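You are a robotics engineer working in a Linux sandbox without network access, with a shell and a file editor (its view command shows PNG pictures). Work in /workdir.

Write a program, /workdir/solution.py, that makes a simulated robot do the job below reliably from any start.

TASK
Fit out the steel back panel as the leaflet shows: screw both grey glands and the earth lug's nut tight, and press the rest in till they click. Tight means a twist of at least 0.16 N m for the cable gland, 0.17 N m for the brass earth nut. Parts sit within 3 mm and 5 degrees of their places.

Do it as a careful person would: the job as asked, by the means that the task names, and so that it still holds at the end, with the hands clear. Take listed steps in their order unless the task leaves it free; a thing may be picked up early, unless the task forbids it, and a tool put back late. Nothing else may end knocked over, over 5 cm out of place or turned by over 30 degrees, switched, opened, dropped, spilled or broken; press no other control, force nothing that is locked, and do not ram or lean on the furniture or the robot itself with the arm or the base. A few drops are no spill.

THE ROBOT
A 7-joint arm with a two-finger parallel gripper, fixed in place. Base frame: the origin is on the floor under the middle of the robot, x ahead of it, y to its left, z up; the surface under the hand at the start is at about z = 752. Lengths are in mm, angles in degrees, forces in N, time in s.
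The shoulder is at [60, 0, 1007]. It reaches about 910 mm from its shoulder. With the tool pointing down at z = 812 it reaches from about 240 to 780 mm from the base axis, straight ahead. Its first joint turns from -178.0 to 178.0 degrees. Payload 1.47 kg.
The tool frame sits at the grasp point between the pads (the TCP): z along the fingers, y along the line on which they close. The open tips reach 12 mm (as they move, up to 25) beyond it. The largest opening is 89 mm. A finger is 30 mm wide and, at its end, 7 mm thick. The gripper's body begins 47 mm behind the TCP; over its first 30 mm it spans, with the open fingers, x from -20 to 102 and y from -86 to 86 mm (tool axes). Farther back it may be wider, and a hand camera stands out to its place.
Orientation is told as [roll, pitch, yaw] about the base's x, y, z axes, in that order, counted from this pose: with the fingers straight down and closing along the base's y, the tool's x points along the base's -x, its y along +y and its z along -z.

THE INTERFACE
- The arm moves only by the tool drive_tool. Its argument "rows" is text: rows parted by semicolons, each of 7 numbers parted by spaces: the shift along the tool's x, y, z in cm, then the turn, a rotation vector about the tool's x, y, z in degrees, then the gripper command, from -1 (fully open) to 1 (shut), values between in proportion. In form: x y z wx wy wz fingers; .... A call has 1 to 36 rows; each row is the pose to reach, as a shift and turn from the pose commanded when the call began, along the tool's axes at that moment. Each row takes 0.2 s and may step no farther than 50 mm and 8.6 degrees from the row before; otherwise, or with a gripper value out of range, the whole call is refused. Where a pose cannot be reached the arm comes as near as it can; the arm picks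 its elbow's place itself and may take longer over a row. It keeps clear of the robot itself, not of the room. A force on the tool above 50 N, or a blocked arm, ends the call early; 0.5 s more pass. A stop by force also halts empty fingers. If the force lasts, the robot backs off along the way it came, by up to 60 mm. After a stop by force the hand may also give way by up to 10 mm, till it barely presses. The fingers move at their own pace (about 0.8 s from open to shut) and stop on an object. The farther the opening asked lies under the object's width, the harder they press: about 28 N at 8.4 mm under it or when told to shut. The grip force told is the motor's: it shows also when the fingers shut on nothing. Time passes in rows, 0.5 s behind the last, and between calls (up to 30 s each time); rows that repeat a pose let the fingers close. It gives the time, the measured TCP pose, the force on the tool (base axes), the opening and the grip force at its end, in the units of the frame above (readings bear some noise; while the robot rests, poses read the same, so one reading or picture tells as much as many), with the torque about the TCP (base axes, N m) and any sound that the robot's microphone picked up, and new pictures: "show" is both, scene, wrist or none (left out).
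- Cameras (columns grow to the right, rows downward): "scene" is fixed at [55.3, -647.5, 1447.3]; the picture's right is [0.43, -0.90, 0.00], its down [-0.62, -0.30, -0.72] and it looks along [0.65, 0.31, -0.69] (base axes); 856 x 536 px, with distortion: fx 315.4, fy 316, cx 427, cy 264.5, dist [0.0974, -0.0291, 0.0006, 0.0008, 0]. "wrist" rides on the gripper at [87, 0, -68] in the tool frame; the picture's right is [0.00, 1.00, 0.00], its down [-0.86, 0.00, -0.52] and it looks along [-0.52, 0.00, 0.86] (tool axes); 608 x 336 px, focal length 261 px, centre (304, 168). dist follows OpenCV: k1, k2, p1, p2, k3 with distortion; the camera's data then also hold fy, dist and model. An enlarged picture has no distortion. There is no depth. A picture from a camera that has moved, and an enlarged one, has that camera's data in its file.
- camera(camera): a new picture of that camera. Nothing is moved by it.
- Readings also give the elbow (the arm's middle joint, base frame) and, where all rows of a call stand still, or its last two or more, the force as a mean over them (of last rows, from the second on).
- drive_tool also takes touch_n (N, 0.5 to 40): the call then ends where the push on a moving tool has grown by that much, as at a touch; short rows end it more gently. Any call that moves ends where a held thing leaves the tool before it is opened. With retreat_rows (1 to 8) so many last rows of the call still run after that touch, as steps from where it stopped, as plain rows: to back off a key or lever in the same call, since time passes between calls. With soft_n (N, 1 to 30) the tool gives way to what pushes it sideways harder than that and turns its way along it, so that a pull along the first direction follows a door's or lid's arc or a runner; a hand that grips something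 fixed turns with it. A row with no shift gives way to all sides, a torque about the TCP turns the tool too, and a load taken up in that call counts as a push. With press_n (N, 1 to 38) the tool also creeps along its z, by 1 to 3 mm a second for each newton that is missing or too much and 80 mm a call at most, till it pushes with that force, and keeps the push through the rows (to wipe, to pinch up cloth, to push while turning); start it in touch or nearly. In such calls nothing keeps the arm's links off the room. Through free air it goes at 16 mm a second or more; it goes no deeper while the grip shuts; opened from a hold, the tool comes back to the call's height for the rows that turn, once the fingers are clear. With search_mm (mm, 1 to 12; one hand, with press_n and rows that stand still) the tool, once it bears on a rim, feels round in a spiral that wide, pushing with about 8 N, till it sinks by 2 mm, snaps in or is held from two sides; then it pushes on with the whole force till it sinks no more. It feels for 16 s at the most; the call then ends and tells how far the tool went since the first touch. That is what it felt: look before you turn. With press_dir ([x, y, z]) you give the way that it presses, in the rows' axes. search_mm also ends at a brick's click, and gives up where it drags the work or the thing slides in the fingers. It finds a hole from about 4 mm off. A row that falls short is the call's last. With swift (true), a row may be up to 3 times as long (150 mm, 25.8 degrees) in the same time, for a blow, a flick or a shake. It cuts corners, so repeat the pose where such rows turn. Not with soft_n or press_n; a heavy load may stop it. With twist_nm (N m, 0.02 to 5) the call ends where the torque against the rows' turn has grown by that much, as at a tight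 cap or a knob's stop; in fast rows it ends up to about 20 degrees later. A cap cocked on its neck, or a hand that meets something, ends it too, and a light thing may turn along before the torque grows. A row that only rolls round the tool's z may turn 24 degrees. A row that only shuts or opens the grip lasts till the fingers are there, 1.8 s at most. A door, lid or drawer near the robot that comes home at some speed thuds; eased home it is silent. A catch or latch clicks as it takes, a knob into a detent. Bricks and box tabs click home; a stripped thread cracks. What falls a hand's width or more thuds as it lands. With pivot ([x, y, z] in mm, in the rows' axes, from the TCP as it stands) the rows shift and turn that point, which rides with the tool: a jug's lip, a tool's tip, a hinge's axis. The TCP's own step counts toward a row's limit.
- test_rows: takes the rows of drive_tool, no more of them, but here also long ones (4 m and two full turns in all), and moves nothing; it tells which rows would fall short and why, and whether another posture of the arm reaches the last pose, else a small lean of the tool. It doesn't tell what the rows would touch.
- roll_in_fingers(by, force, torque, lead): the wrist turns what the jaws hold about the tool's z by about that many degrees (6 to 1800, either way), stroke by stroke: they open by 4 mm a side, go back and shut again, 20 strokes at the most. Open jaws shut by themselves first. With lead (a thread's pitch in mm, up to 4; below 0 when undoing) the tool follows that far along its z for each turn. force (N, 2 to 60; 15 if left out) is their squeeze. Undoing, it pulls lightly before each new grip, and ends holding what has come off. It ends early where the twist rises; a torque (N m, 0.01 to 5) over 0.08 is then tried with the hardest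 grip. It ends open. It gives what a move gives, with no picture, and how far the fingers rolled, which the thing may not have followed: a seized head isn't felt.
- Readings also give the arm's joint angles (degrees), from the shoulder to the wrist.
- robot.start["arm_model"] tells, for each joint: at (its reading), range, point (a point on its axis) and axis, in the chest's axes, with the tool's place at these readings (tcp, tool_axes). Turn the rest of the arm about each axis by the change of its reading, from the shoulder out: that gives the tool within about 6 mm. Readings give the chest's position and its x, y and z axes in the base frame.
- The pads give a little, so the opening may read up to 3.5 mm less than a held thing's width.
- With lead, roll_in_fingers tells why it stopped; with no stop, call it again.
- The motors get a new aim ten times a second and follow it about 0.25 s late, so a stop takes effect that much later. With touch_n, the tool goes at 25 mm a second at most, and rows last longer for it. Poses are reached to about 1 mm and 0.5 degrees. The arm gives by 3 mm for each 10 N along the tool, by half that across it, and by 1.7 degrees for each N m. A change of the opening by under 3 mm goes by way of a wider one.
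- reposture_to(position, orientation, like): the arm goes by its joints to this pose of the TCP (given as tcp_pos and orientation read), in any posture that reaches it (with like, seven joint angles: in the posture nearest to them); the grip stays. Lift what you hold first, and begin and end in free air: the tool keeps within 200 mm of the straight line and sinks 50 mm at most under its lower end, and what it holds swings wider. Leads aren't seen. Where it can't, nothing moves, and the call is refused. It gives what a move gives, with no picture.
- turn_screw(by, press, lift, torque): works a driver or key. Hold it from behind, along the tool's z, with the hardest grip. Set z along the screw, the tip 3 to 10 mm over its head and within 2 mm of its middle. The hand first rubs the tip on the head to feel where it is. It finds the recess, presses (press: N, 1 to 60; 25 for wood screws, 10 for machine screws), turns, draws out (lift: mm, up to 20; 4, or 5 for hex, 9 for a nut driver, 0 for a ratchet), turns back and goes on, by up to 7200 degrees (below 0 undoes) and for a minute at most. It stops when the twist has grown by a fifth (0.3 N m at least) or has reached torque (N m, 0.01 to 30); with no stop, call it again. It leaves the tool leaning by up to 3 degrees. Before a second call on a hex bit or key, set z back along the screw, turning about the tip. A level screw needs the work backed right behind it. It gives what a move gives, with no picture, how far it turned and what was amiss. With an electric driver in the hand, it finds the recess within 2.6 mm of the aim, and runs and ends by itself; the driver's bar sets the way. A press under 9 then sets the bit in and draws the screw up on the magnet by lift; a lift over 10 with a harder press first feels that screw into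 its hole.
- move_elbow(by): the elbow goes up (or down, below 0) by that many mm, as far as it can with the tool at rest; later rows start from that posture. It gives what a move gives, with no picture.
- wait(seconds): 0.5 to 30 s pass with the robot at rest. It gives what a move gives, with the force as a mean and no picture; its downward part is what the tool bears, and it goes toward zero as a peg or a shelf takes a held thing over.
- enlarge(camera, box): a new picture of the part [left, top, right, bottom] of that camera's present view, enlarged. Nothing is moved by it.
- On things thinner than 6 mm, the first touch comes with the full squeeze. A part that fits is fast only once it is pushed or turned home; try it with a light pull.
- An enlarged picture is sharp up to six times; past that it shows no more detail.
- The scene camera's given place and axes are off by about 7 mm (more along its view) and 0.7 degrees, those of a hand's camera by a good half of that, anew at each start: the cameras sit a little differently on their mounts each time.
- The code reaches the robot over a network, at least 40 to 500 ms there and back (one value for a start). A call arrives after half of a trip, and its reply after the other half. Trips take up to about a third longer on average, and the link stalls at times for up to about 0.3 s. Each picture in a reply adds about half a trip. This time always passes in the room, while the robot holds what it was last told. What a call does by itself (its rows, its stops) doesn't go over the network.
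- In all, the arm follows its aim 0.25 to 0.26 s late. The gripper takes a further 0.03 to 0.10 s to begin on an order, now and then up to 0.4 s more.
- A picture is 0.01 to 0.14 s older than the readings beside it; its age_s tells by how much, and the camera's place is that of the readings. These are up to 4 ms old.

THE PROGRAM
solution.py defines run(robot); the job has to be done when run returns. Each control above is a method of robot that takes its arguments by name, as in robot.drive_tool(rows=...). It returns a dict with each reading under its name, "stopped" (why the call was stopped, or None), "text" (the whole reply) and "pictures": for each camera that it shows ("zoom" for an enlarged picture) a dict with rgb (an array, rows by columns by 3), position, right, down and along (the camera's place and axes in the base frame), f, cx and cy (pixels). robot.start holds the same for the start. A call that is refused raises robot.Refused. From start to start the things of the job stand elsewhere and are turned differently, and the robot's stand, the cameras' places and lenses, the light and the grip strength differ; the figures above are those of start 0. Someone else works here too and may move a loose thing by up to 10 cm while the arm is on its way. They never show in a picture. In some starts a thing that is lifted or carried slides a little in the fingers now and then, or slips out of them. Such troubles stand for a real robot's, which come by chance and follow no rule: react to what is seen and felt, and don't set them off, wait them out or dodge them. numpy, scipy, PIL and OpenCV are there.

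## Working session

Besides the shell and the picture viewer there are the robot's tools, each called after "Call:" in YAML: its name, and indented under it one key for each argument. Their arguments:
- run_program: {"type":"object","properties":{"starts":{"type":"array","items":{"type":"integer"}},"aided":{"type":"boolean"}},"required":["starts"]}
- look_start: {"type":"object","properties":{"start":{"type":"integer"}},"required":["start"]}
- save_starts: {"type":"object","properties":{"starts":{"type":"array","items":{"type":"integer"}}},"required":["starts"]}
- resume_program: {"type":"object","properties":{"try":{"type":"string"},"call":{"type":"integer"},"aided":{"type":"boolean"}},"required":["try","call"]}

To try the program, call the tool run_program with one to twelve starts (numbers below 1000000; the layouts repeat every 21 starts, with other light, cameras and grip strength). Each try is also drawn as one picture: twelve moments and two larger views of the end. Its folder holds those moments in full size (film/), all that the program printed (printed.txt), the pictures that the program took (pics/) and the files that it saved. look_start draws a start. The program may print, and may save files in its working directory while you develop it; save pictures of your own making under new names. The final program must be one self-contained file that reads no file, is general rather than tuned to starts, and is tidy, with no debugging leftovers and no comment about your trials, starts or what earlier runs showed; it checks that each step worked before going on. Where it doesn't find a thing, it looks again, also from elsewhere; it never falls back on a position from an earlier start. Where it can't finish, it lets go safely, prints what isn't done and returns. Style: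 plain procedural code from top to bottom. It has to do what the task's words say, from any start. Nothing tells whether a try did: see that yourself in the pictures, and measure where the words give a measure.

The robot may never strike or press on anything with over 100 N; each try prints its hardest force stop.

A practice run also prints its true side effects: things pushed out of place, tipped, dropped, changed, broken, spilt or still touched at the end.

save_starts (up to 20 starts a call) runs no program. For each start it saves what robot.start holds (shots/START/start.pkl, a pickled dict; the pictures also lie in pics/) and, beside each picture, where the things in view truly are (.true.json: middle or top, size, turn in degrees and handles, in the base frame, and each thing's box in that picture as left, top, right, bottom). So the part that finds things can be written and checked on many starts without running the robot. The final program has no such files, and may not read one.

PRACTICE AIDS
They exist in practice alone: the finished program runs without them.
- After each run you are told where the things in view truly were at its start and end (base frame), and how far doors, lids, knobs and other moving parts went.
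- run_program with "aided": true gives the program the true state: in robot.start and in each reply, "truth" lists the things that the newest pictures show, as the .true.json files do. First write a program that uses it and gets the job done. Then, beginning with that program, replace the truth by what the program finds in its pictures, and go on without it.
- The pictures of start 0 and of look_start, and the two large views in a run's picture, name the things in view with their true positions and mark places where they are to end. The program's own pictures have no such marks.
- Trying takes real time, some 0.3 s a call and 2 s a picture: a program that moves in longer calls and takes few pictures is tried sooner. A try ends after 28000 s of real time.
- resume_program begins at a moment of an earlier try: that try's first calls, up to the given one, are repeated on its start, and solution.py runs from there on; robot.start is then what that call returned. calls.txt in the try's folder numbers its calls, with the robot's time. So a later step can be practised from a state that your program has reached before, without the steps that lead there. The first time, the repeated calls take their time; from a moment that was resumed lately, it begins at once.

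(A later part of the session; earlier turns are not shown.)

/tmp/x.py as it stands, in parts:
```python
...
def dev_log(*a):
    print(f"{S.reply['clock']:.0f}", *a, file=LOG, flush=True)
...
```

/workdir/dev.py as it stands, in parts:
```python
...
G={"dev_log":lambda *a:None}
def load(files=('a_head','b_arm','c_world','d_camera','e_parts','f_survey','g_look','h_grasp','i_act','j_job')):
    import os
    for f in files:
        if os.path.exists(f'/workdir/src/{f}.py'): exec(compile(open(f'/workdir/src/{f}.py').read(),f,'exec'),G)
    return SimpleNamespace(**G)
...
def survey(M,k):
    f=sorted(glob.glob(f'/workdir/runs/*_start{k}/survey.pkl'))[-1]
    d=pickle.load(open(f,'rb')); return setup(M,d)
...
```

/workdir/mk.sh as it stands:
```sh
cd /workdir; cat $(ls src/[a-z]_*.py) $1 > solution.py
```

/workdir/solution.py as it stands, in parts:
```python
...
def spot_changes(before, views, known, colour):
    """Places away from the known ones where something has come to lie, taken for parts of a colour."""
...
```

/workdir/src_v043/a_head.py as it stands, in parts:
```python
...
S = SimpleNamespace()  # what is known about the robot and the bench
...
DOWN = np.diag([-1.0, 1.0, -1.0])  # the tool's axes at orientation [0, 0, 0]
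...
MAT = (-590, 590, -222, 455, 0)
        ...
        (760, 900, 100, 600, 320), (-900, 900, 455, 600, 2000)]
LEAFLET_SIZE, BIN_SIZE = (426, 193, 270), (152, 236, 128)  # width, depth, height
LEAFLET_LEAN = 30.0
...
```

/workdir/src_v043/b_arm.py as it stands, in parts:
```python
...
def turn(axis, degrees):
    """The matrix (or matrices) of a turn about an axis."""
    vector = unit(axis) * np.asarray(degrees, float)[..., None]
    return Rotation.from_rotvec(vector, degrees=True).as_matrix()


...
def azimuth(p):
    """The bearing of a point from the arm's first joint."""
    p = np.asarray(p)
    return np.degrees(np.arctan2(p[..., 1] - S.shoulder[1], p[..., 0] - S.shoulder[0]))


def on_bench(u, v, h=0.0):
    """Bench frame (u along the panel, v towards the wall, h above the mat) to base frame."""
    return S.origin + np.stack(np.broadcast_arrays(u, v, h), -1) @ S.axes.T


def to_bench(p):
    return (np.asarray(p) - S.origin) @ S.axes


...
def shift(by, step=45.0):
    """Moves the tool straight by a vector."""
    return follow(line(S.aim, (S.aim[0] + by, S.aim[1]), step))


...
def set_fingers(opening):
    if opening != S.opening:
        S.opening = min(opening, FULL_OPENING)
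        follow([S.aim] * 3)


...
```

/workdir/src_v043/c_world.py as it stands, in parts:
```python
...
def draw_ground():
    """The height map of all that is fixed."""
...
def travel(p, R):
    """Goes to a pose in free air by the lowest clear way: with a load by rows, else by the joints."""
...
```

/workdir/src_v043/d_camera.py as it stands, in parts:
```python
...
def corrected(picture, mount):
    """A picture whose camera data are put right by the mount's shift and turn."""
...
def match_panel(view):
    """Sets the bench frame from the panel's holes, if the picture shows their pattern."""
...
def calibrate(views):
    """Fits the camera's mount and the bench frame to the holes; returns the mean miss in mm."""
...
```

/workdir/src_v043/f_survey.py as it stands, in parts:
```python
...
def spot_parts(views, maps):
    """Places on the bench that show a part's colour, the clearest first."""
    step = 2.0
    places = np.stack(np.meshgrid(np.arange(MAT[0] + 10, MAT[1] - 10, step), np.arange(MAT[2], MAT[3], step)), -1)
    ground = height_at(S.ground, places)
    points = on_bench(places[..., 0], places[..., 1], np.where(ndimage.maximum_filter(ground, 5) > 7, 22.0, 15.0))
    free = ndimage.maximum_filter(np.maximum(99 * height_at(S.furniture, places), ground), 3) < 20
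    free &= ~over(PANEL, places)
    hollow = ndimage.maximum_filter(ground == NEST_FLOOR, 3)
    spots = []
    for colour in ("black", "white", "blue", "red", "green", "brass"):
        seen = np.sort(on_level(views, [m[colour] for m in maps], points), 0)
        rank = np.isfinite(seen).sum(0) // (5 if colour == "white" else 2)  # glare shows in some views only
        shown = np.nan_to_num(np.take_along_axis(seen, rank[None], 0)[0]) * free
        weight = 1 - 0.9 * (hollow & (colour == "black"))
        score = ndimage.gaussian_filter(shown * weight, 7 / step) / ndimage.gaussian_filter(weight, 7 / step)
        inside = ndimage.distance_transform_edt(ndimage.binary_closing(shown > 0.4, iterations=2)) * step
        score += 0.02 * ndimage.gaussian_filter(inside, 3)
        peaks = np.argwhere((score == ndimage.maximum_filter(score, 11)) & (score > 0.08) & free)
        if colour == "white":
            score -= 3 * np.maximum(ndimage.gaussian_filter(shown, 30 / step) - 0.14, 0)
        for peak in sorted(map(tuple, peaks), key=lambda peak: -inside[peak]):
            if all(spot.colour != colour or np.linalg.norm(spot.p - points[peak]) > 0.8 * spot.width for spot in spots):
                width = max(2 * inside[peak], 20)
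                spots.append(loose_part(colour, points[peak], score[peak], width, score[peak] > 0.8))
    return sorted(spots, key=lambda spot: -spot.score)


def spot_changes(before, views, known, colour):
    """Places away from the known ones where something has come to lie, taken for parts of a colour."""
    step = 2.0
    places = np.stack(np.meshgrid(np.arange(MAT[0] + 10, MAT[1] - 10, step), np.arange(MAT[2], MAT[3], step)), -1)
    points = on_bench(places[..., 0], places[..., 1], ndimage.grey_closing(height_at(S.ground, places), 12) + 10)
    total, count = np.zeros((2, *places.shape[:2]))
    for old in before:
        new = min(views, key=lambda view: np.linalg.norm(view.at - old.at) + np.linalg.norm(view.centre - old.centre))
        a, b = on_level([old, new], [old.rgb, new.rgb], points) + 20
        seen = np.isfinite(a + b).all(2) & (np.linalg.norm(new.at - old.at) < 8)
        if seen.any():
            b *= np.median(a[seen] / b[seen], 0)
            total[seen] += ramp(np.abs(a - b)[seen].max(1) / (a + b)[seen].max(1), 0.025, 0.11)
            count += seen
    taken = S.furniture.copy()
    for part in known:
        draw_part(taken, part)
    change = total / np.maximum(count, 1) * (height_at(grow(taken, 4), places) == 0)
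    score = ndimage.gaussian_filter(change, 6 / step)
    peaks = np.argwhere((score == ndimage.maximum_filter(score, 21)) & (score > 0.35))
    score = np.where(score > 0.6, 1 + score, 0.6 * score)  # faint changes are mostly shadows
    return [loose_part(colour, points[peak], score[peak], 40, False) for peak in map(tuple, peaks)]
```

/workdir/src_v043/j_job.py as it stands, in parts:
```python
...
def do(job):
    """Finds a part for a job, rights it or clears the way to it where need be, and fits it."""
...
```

View /workdir/viz/a.png

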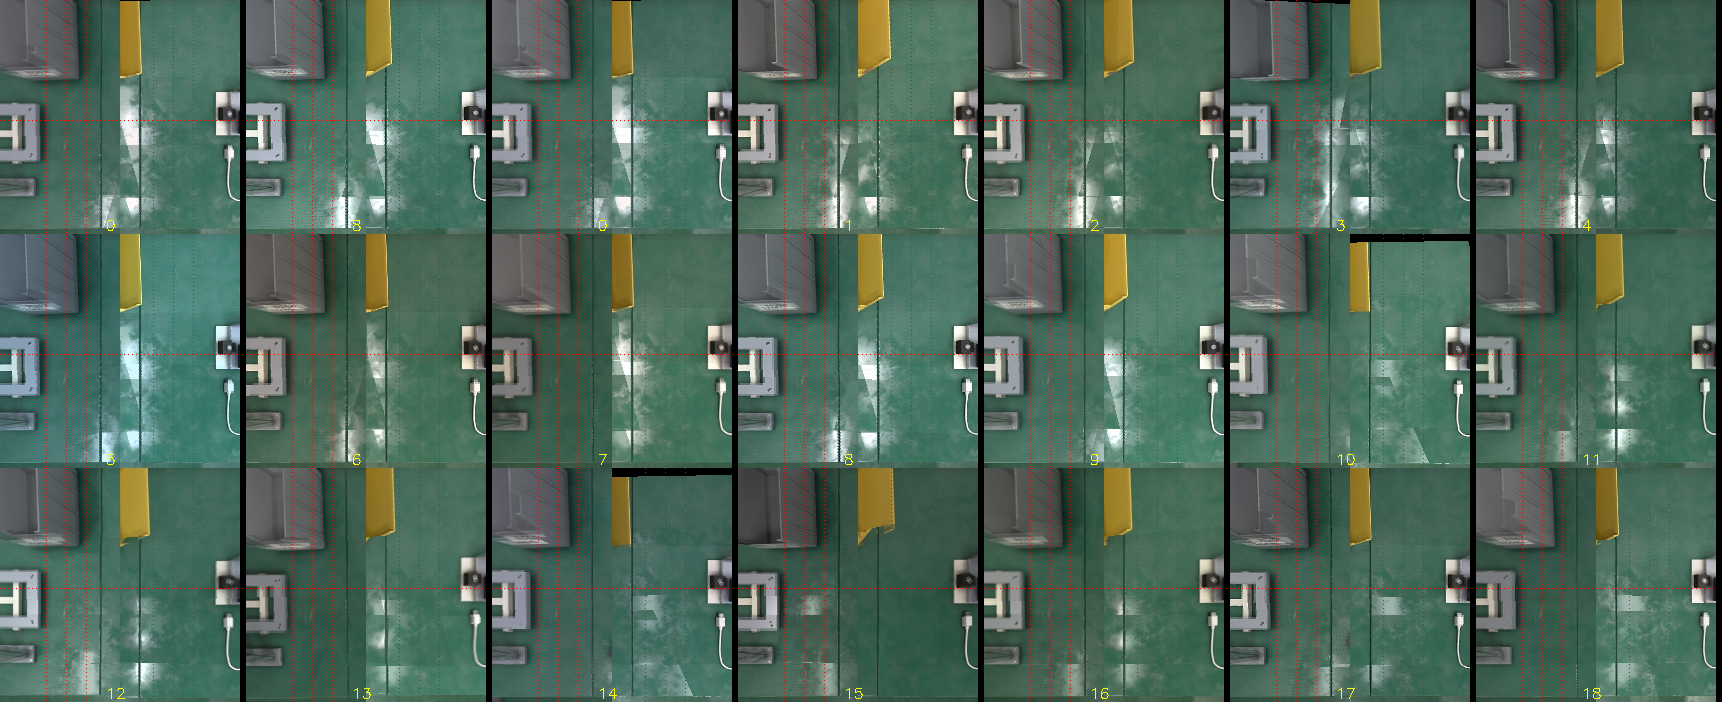

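```bash
cd /workdir && python3 - <<'E'
p='src/a_head.py'; s=open(p).read()
old=s[s.index('ROOM = '):s.index('LEAFLET_SIZE, BIN')]
s=s.replace(old,'''BARE = 760  # how far along u the tables on both sides are bare, so that a part may roll there
ROOM = [(-900, -BARE, -222, 600, 140), (BARE, 900, -222, 600, 140), (-900, -640, 180, 600, 140),
        (-900, -BARE, 100, 600, 320), (BARE, 900, 100, 600, 320), (-900, 900, 455, 600, 2000)]
''')
open(p,'w').write(s)
p='src/f_survey.py'; s=open(p).read()
a=s.index('def spot_changes')
s=s[:a]+s[a:].replace('np.arange(MAT[0] + 10, MAT[1] - 10, step)','np.arange(10 - BARE, BARE - 10, step)')
open(p,'w').write(s)
E
cat > t_83.py <<'E'
import dev,pickle,glob,json,numpy as np,cv2,warnings
from types import SimpleNamespace
from copy import deepcopy
M=dev.load(); S=M.S; G=dev.G
for n in ('dev_survey','dev_cal'): G[n]=lambda *a:None
def pic(f):
    j=json.load(open(f)); j={k:(np.array(v) if isinstance(v,list) else v) for k,v in j.items()}; j['rgb']=cv2.imread(f[:-4]+'png')[...,::-1].copy(); return j
F=sorted(glob.glob('runs/043_start83/pics/*_zoom.json'),key=lambda f:int(f.split('/')[-1].split('_')[0]))
start=pickle.load(open('shots/20/start.pkl','rb')); S.robot=SimpleNamespace(start=start)
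S.shoulder=start["chest position"]+start["arm_model"]["point"][0]@np.array(start["chest axes"])
S.opening,S.held,S.heard,S.mount,S.dice=89,None,[],np.zeros(6),np.random.default_rng(0)
S.parts,S.blanks,S.first,S.stale,S.ground,S.furnished=[],[],None,True,M.draw_ground(),False
S.reply=start
print(M.match_panel(M.corrected(pic(F[0]),S.mount)), M.calibrate([M.corrected(pic(f),S.mount) for f in F[1:10]]),S.origin)
W=[f for f in F if round(json.load(open(f))['f'])==434]
G['inspect']=lambda p:None
for fs in (F[10:32],F[-22:]):
    G['overview']=lambda st:[M.corrected(pic(f),S.mount) for f in fs]
    M.survey('white',(0,0))
    print(" ".join(f"{p.colour}:{p.score:.2f}@{M.to_bench(p.p)[0]:.0f},{M.to_bench(p.p)[1]:.0f}" for p in S.parts if p.score>0.2 and p.colour=='white'))
E
python3 t_83.py; cat x_drop.py
```

```text
DROP = SimpleNamespace(rng=None, due=False, chance=0.6)
_travel = travel
def travel(p, R):
    if S.held is not None and DROP.due:
        (goal,), (reachable,) = inverse(p, R)
        poses = low_way(p, R, goal) if reachable else []
        if len(poses) > 7:
            DROP.due = False
            k = int(DROP.rng.integers(1, len(poses) - 4))
            first = max(k - 20, 0)
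            follow(poses[:first])
            p0, R0 = S.aim
            batch = poses[first:k + 4]
            rows = [np.r_[R0.T @ (a - p0) / 10, Rotation.from_matrix(R0.T @ b).as_rotvec(degrees=True),
                          1 if n + first < k else 1 - 2 * (S.held.across + 9) / FULL_OPENING] for n, (a, b) in enumerate(batch)]
            take(S.robot.drive_tool(rows="; ".join(" ".join(f"{v:.4f}" for v in row) for row in rows)), batch[-1])
            dev_log("DROP", S.held.kind, to_bench(poses[k][0]).round(), "tilt", round(angle((poses[k][1] @ S.held.R)[:, 2], Z)))
            S.opening = S.held.across + 9
            shift(50 * Z, 15)
            set_fingers(0)
            return False
    return _travel(p, R)

def do_all(jobs):
    DROP.rng = np.random.default_rng(int(abs(S.robot.start["tcp_pos"][0] * 1000 + S.origin[1] * 37)))
    lug = next(job for job in jobs if job.kind == "lug")
    for job in jobs:
        DROP.due = DROP.rng.random() < DROP.chance or job is lug
        job.done = do(job)
        if not job.done:
            dev_log("JOB FAILED", job.kind)
            if holding():
                lower_to_touch()
                let_go(S.held.opening)
        if job.kind in ("lug", "nut") and lug.done:
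            lug.done = align_lug(lug, None if job is lug else job)
Traceback (most recent call last):
  File "/workdir/t_83.py", line 9, in <module>
    start=pickle.load(open('shots/20/start.pkl','rb')); S.robot=SimpleNamespace(start=start)
                      ~~~~^^^^^^^^^^^^^^^^^^^^^^^^^^^
FileNotFoundError: [Errno 2] No such file or directory: 'shots/20/start.pkl'
```

```bash
cd /workdir && sed -i 's#shots/20/#shots/16/#' t_83.py && python3 t_83.py; cat > x_far.py <<'E'

FAR = SimpleNamespace(to=None)
_seat = seat
def seat(part, job):
    if FAR.to is None:
        return _seat(part, job)
    p, FAR.to = on_bench(*FAR.to, 65), None
    for lean in (35, 45, 25):
        R = turn(Z, azimuth(p) + 180) @ turn(Y, lean) @ DOWN
        if travel(p, R):
            break
    dev_log("DROP", to_bench(S.p).round())
    set_fingers(45)
    shift(50 * Z, 15)
    set_fingers(0)
def do_all(jobs):
    key = (round(S.origin[0], -1), round(S.origin[1], -1))
    k, FAR.to = {(370, 370): (0, (600, -100)), (480, 200): (13, (690, -60)), (480, -150): (9, (-690, -80))}[key]
    jobs[k].done = do(jobs[k])
E
cat devlog.py x_far.py > /tmp/x.py; sh mk.sh /tmp/x.py
```

```text
True 0.10450903236935474 [372.0758653  370.81429197 739.631328  ]
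white:1.00@324,256 white:0.93@-24,164 white:0.92@182,168 white:0.88@430,-122 white:0.87@220,-114
white:0.92@182,168 white:0.88@430,-124 white:0.69@218,-114 white:0.49@536,-86 white:0.36@274,-216 white:0.35@200,64 white:0.31@138,-110 white:0.26@-72,-110 white:0.24@-138,-110 white:0.23@-36,-108 white:0.22@-208,-34 white:0.23@-594,-34 white:0.22@-594,-8 white:0.21@-40,188
```

Call:
run_program:
  starts: [20,0,15]
  aided: true

```text
start 20: the program ran to its end; ended at 545 s after 328 calls; force stops 0; side effects: none; picture: runs/044_start20/film.png
truly, at the start (base frame, mm): earth lug middle [639.0, 238.0, 767.0], turned -45.0 degrees; rubber buffer middle [-48.0, 593.0, 750.0], turned 18.0 degrees; rubber buffer middle [415.0, 546.0, 750.0], turned 159.0 degrees; rubber buffer middle [65.0, 750.0, 750.0], turned -88.0 degrees; rubber buffer middle [194.0, 768.0, 750.0], turned -58.0 degrees; stepped grommet middle [154.0, 394.0, 755.0], turned 84.0 degrees; stepped grommet middle [378.0, 604.0, 752.0], turned 86.0 degrees; stepped grommet middle [255.0, 272.0, 752.0], turned 85.0 degrees; cable clip middle [588.0, -19.0, 751.0], turned 62.0 degrees; cable clip middle [446.0, 135.0, 758.0], turned -66.0 degrees; cable clip middle [617.0, 361.0, 751.0], turned 19.0 degrees; vent grille middle [68.0, 431.0, 753.0], turned -116.0 degrees; green signal lamp middle [340.0, 157.0, 754.0], turned -38.0 degrees; red signal lamp middle [380.0, 123.0, 754.0], turned 56.0 degrees; cable gland middle [472.0, 506.0, 758.0], turned 175.0 degrees; cable gland middle [782.0, 324.0, 758.0], turned 140.0 degrees
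truly, at the end (base frame, mm): earth lug middle [639.0, 238.0, 767.0], turned -45.0 degrees; rubber buffer middle [-48.0, 593.0, 750.0], turned 18.0 degrees; rubber buffer middle [415.0, 546.0, 750.0], turned 159.0 degrees; rubber buffer middle [65.0, 750.0, 750.0], turned -88.0 degrees; rubber buffer middle [194.0, 768.0, 750.0], turned -58.0 degrees; stepped grommet middle [154.0, 394.0, 755.0], turned 84.0 degrees; stepped grommet middle [378.0, 604.0, 752.0], turned 86.0 degrees; stepped grommet middle [255.0, 272.0, 752.0], turned 85.0 degrees; cable clip middle [446.0, 135.0, 758.0], turned -66.0 degrees; cable clip middle [617.0, 361.0, 751.0], turned 19.0 degrees; vent grille middle [68.0, 431.0, 753.0], turned -116.0 degrees; green signal lamp middle [340.0, 157.0, 754.0], turned -38.0 degrees; red signal lamp middle [380.0, 123.0, 754.0], turned 56.0 degrees; cable gland middle [407.0, 248.0, 780.0], turned 165.0 degrees; brass earth nut middle [634.0, 28.0, 749.0], turned 115.0 degrees; panel leaflet middle [653.0, 555.0, 873.0], turned -52.0 degrees
Not done: gland, grommet, grommet, grommet, clip, clip, clip, grille, green lamp, red lamp, lug, nut, buffer, buffer, buffer, buffer

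start 0: the program crashed; ended at 52 s after 32 calls; force stops 0; side effects: none; picture: runs/044_start0/film.png
truly, at the start (base frame, mm): earth lug middle [570.0, -83.0, 767.0], turned -90.0 degrees; rubber buffer middle [574.0, 610.0, 750.0], turned -172.0 degrees; rubber buffer middle [295.0, 516.0, 750.0], turned -77.0 degrees; rubber buffer middle [656.0, 485.0, 750.0], turned 167.0 degrees; rubber buffer middle [298.0, 567.0, 750.0], turned 2.0 degrees; stepped grommet middle [614.0, 308.0, 755.0], turned -106.0 degrees; stepped grommet middle [456.0, 647.0, 752.0], turned 127.0 degrees; stepped grommet middle [472.0, 421.0, 764.0], turned -169.0 degrees; cable clip middle [315.0, 159.0, 751.0], turned 51.0 degrees; cable clip middle [316.0, -185.0, 751.0], turned 45.0 degrees; cable clip middle [613.0, -109.0, 751.0], turned -1.0 degrees; vent grille middle [298.0, 337.0, 748.0], turned -64.0 degrees; green signal lamp middle [301.0, -16.0, 754.0], turned -25.0 degrees; red signal lamp middle [611.0, 97.0, 754.0], turned -141.0 degrees; cable gland middle [617.0, -156.0, 758.0], turned -99.0 degrees; cable gland middle [769.0, -112.0, 758.0], turned -24.0 degrees
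truly, at the end (base frame, mm): earth lug middle [570.0, -83.0, 767.0], turned -90.0 degrees; rubber buffer middle [574.0, 610.0, 750.0], turned -172.0 degrees; rubber buffer middle [295.0, 516.0, 750.0], turned -77.0 degrees; rubber buffer middle [656.0, 485.0, 750.0], turned 167.0 degrees; rubber buffer middle [298.0, 567.0, 750.0], turned 2.0 degrees; stepped grommet middle [614.0, 308.0, 755.0], turned -106.0 degrees; stepped grommet middle [472.0, 421.0, 764.0], turned -169.0 degrees; cable clip middle [315.0, 159.0, 751.0], turned 51.0 degrees; cable clip middle [316.0, -185.0, 751.0], turned 45.0 degrees; cable clip middle [613.0, -109.0, 751.0], turned -1.0 degrees; vent grille middle [298.0, 337.0, 748.0], turned -64.0 degrees; green signal lamp middle [301.0, -16.0, 754.0], turned -25.0 degrees; red signal lamp middle [611.0, 97.0, 754.0], turned -141.0 degrees; cable gland middle [617.0, -156.0, 758.0], turned -99.0 degrees; cable gland middle [769.0, -112.0, 758.0], turned -24.0 degrees; brass earth nut middle [452.0, -138.0, 765.0], turned 58.0 degrees
Traceback (most recent call last):
  File "solution.py", line 1892, in run
    do_all(jobs)
    ~~~~~~^^^^^^
  File "solution.py", line 1989, in do_all
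    k, FAR.to = {(370, 370): (0, (600, -100)), (480, 200): (13, (690, -60)), (480, -150): (9, (-690, -80))}[key]
                ~~~~~~~~~~~~~~~~~~~~~~~~~~~~~~~~~~~~~~~~~~~~~~~~~~~~~~~~~~~~~~~~~~~~~~~~~~~~~~~~~~~~~~~~~~~^^^^^
KeyError: (np.float64(470.0), np.float64(200.0))

start 15: the program ran to its end; ended at 319 s after 241 calls; force stops 0; side effects: none; picture: runs/044_start15/film.png
truly, at the start (base frame, mm): earth lug middle [566.0, -437.0, 767.0], turned -96.0 degrees; rubber buffer middle [632.0, 17.0, 750.0], turned -58.0 degrees; rubber buffer middle [564.0, 339.0, 750.0], turned -141.0 degrees; rubber buffer middle [632.0, 279.0, 750.0], turned 111.0 degrees; rubber buffer middle [340.0, 166.0, 750.0], turned -140.0 degrees; stepped grommet middle [519.0, 284.0, 752.0], turned -158.0 degrees; stepped grommet middle [552.0, 171.0, 755.0], turned 133.0 degrees; stepped grommet middle [363.0, 290.0, 752.0], turned 12.0 degrees; cable clip middle [639.0, -273.0, 751.0], turned 40.0 degrees; cable clip middle [358.0, -371.0, 751.0], turned 180.0 degrees; cable clip middle [315.0, -338.0, 751.0], turned 1.0 degrees; vent grille middle [727.0, 168.0, 748.0], turned 24.0 degrees; green signal lamp middle [307.0, -175.0, 754.0], turned -17.0 degrees; red signal lamp middle [426.0, -629.0, 751.0], turned -22.0 degrees; cable gland middle [538.0, -626.0, 753.0], turned -139.0 degrees; cable gland middle [301.0, -419.0, 758.0], turned 121.0 degrees
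truly, at the end (base frame, mm): earth lug middle [566.0, -437.0, 767.0], turned -96.0 degrees; rubber buffer middle [632.0, 17.0, 750.0], turned -58.0 degrees; rubber buffer middle [564.0, 339.0, 750.0], turned -141.0 degrees; rubber buffer middle [632.0, 279.0, 750.0], turned 111.0 degrees; rubber buffer middle [340.0, 166.0, 750.0], turned -140.0 degrees; stepped grommet middle [519.0, 284.0, 752.0], turned -158.0 degrees; stepped grommet middle [552.0, 171.0, 755.0], turned 133.0 degrees; stepped grommet middle [363.0, 290.0, 752.0], turned 12.0 degrees; cable clip middle [639.0, -273.0, 751.0], turned 40.0 degrees; cable clip middle [358.0, -371.0, 751.0], turned 180.0 degrees; cable clip middle [315.0, -338.0, 751.0], turned 1.0 degrees; vent grille middle [727.0, 168.0, 748.0], turned 24.0 degrees; green signal lamp middle [537.0, -190.0, 775.0], turned 45.0 degrees; red signal lamp middle [426.0, -629.0, 751.0], turned -22.0 degrees; cable gland middle [538.0, -626.0, 753.0], turned -139.0 degrees; cable gland middle [301.0, -419.0, 758.0], turned 121.0 degrees
Not done: gland, gland, grommet, grommet, grommet, clip, clip, clip, grille, red lamp, lug, nut, buffer, buffer, buffer, buffer
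```

```bash
cd /workdir && cp sol_v043.py solution.py; for s in 20 15; do grep -E "DROP|LOST|inspect|grasp [a-z]|DONE|dragged|put|NO WAY|RISEN" runs/044_start$s/log.txt | cut -c1-130; done; cat >> t_83.py <<'E'
before=S.first[0]; views=[M.corrected(pic(f),S.mount) for f in F[-22:]]
print([f.split('/')[-1][:4] for f in F[10:32]],[f.split('/')[-1][:4] for f in F[-22:]])
for k in range(1,len(W)//22):
    views=[M.corrected(pic(f),S.mount) for f in W[22*k:22*k+22]]
    sp=M.spot_changes(before,views,S.first[1],'white')
    print(W[22*k].split('/')[-1]," ".join(f"{p.score:.2f}@{M.to_bench(p.p)[0]:.0f},{M.to_bench(p.p)[1]:.0f}" for p in sp))
print(len(W))
E
python3 t_83.py
```

```text
106 inspect white 0.99 -> gland 0.74 [323.5 257.3  18.3] t0 3 truth cable gland e[0.5 0.4 0. ] t0
106 --- grasp gland None
139 dragged 45 -20 [-27. -65.   0.] [ -1.    1.7 -33.4] [-0.3, 0.4, 0.4] []
170 inspect white 0.74 -> gland -0.03 [308.9 213.9  19.7] t22 5 truth cable gland e[-17.5  -1.    6.5] t93
231 inspect white 1.06 -> gland 0.67 [321.2 227.6  13.1] t93 3 truth cable gland e[ 0.8  0.  -0.1] t93
231 --- grasp gland direct False lean 75 tool 15 x 11 open 40 rest 92
269 put [453.  23.  16.] [-0.1 -0.9 -1.9] [0.0, 0.2, 0.8] False
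284 inspect white 0.67 -> gland 0.59 [469.7  15.3  13.1] t93 3 truth cable gland e[ 0.6 -0.1 -0.2] t93
284 --- grasp gland direct False lean 60 tool 41 x 6 open 36 rest 0
319 put [510. -42.   0.] [-0.4 -0.2  2.1] [0.2, -0.5, 0.8] True
338 inspect white 0.59 -> gland 0.71 [509.9 -43.   18.3] t0 3 truth cable gland e[0.7 0.2 0.1] t0
338 --- grasp gland direct True lean 0 tool 0 x -0 open 42 rest 0
363 DROP [ 600. -100.   64.]
368 LOST 0.3 [599. -99. 115.] None
427 inspect white 0.93 -> gland 0.71 [-24.8 166.4  18.5] t0 3 truth cable gland e[0.  0.6 0.3] t0
427 --- grasp gland direct True lean 0 tool 0 x 0 open 42 rest 0
543 DONE gland []
88 inspect green 0.92 -> green lamp 0.64 [  24.8 -167.9   15.1] t0 3 truth green signal lamp e[ 0.8 -0.   0.8] t0
88 --- grasp green lamp direct True lean 0 tool 0 x 0 open 34 rest 0
120 DROP [-691.  -80.   66.]
125 LOST 0.0 [-689.  -80.  117.] None
180 inspect green 1.99 -> green lamp 0.64 [-681.7  -73.    11.7] t91 3 truth green signal lamp e[ 0.4 -0.7 -0.7] t90
180 --- grasp green lamp direct False lean 60 tool 30 x -2 open 34 rest 90
214 put [-514.  -12.   11.] [ 0.1 -0.5 -0.1] [-0.1, -0.5, -0.4] True
231 inspect green 0.64 -> green lamp 0.61 [-499.4  -11.5   11.5] t91 3 truth green signal lamp e[ 0.6 -1.   0.2] t90
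231 --- grasp green lamp direct False lean 60 tool 30 x -2 open 34 rest 0
264 put [-490.  -22.    0.] [ 0.3 -0.5  0.8] [-0.3, 0.7, 1.1] True
281 inspect green 0.61 -> green lamp 0.66 [-489.2  -21.4   14.9] t0 3 truth green signal lamp e[ 0.7 -0.2  0.6] t0
281 --- grasp green lamp direct True lean 0 tool 0 x 0 open 34 rest 0
317 DONE green lamp ['snap']
True 0.10450903236935474 [372.0758653  370.81429197 739.631328  ]
white:1.00@324,256 white:0.93@-24,164 white:0.92@182,168 white:0.88@430,-122 white:0.87@220,-114
white:0.92@182,168 white:0.88@430,-124 white:0.69@218,-114 white:0.49@536,-86 white:0.36@274,-216 white:0.35@200,64 white:0.31@138,-110 white:0.26@-72,-110 white:0.24@-138,-110 white:0.23@-36,-108 white:0.22@-208,-34 white:0.23@-594,-34 white:0.22@-594,-8 white:0.21@-40,188
['043_', '044_', '047_', '048_', '052_', '053_', '057_', '058_', '062_', '063_', '066_', '067_', '071_', '072_', '076_', '077_', '080_', '081_', '085_', '086_', '090_', '091_'] ['1136', '1137', '1140', '1141', '1144', '1145', '1148', '1149', '1152', '1155', '1158', '1161', '1164', '1167', '1170', '1173', '1176', '1179', '1182', '1185', '1188', '1192']
147_zoom.json 0.23@364,-222 0.28@564,-222 1.96@318,218
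339_zoom.json 
517_zoom.json 0.21@-94,-222 0.24@568,-222 1.97@608,-112 1.90@114,-60 0.21@-40,188
643_zoom.json 0.27@560,-222 1.97@608,-112 1.90@116,-60 0.21@-38,190
749_zoom.json 
884_zoom.json 0.26@568,-222 1.97@608,-112 1.90@114,-62 0.21@-38,190
958_zoom.json 
1107_zoom.json 0.22@488,-222 1.97@608,-112 1.90@114,-60 0.21@-40,188
198
```

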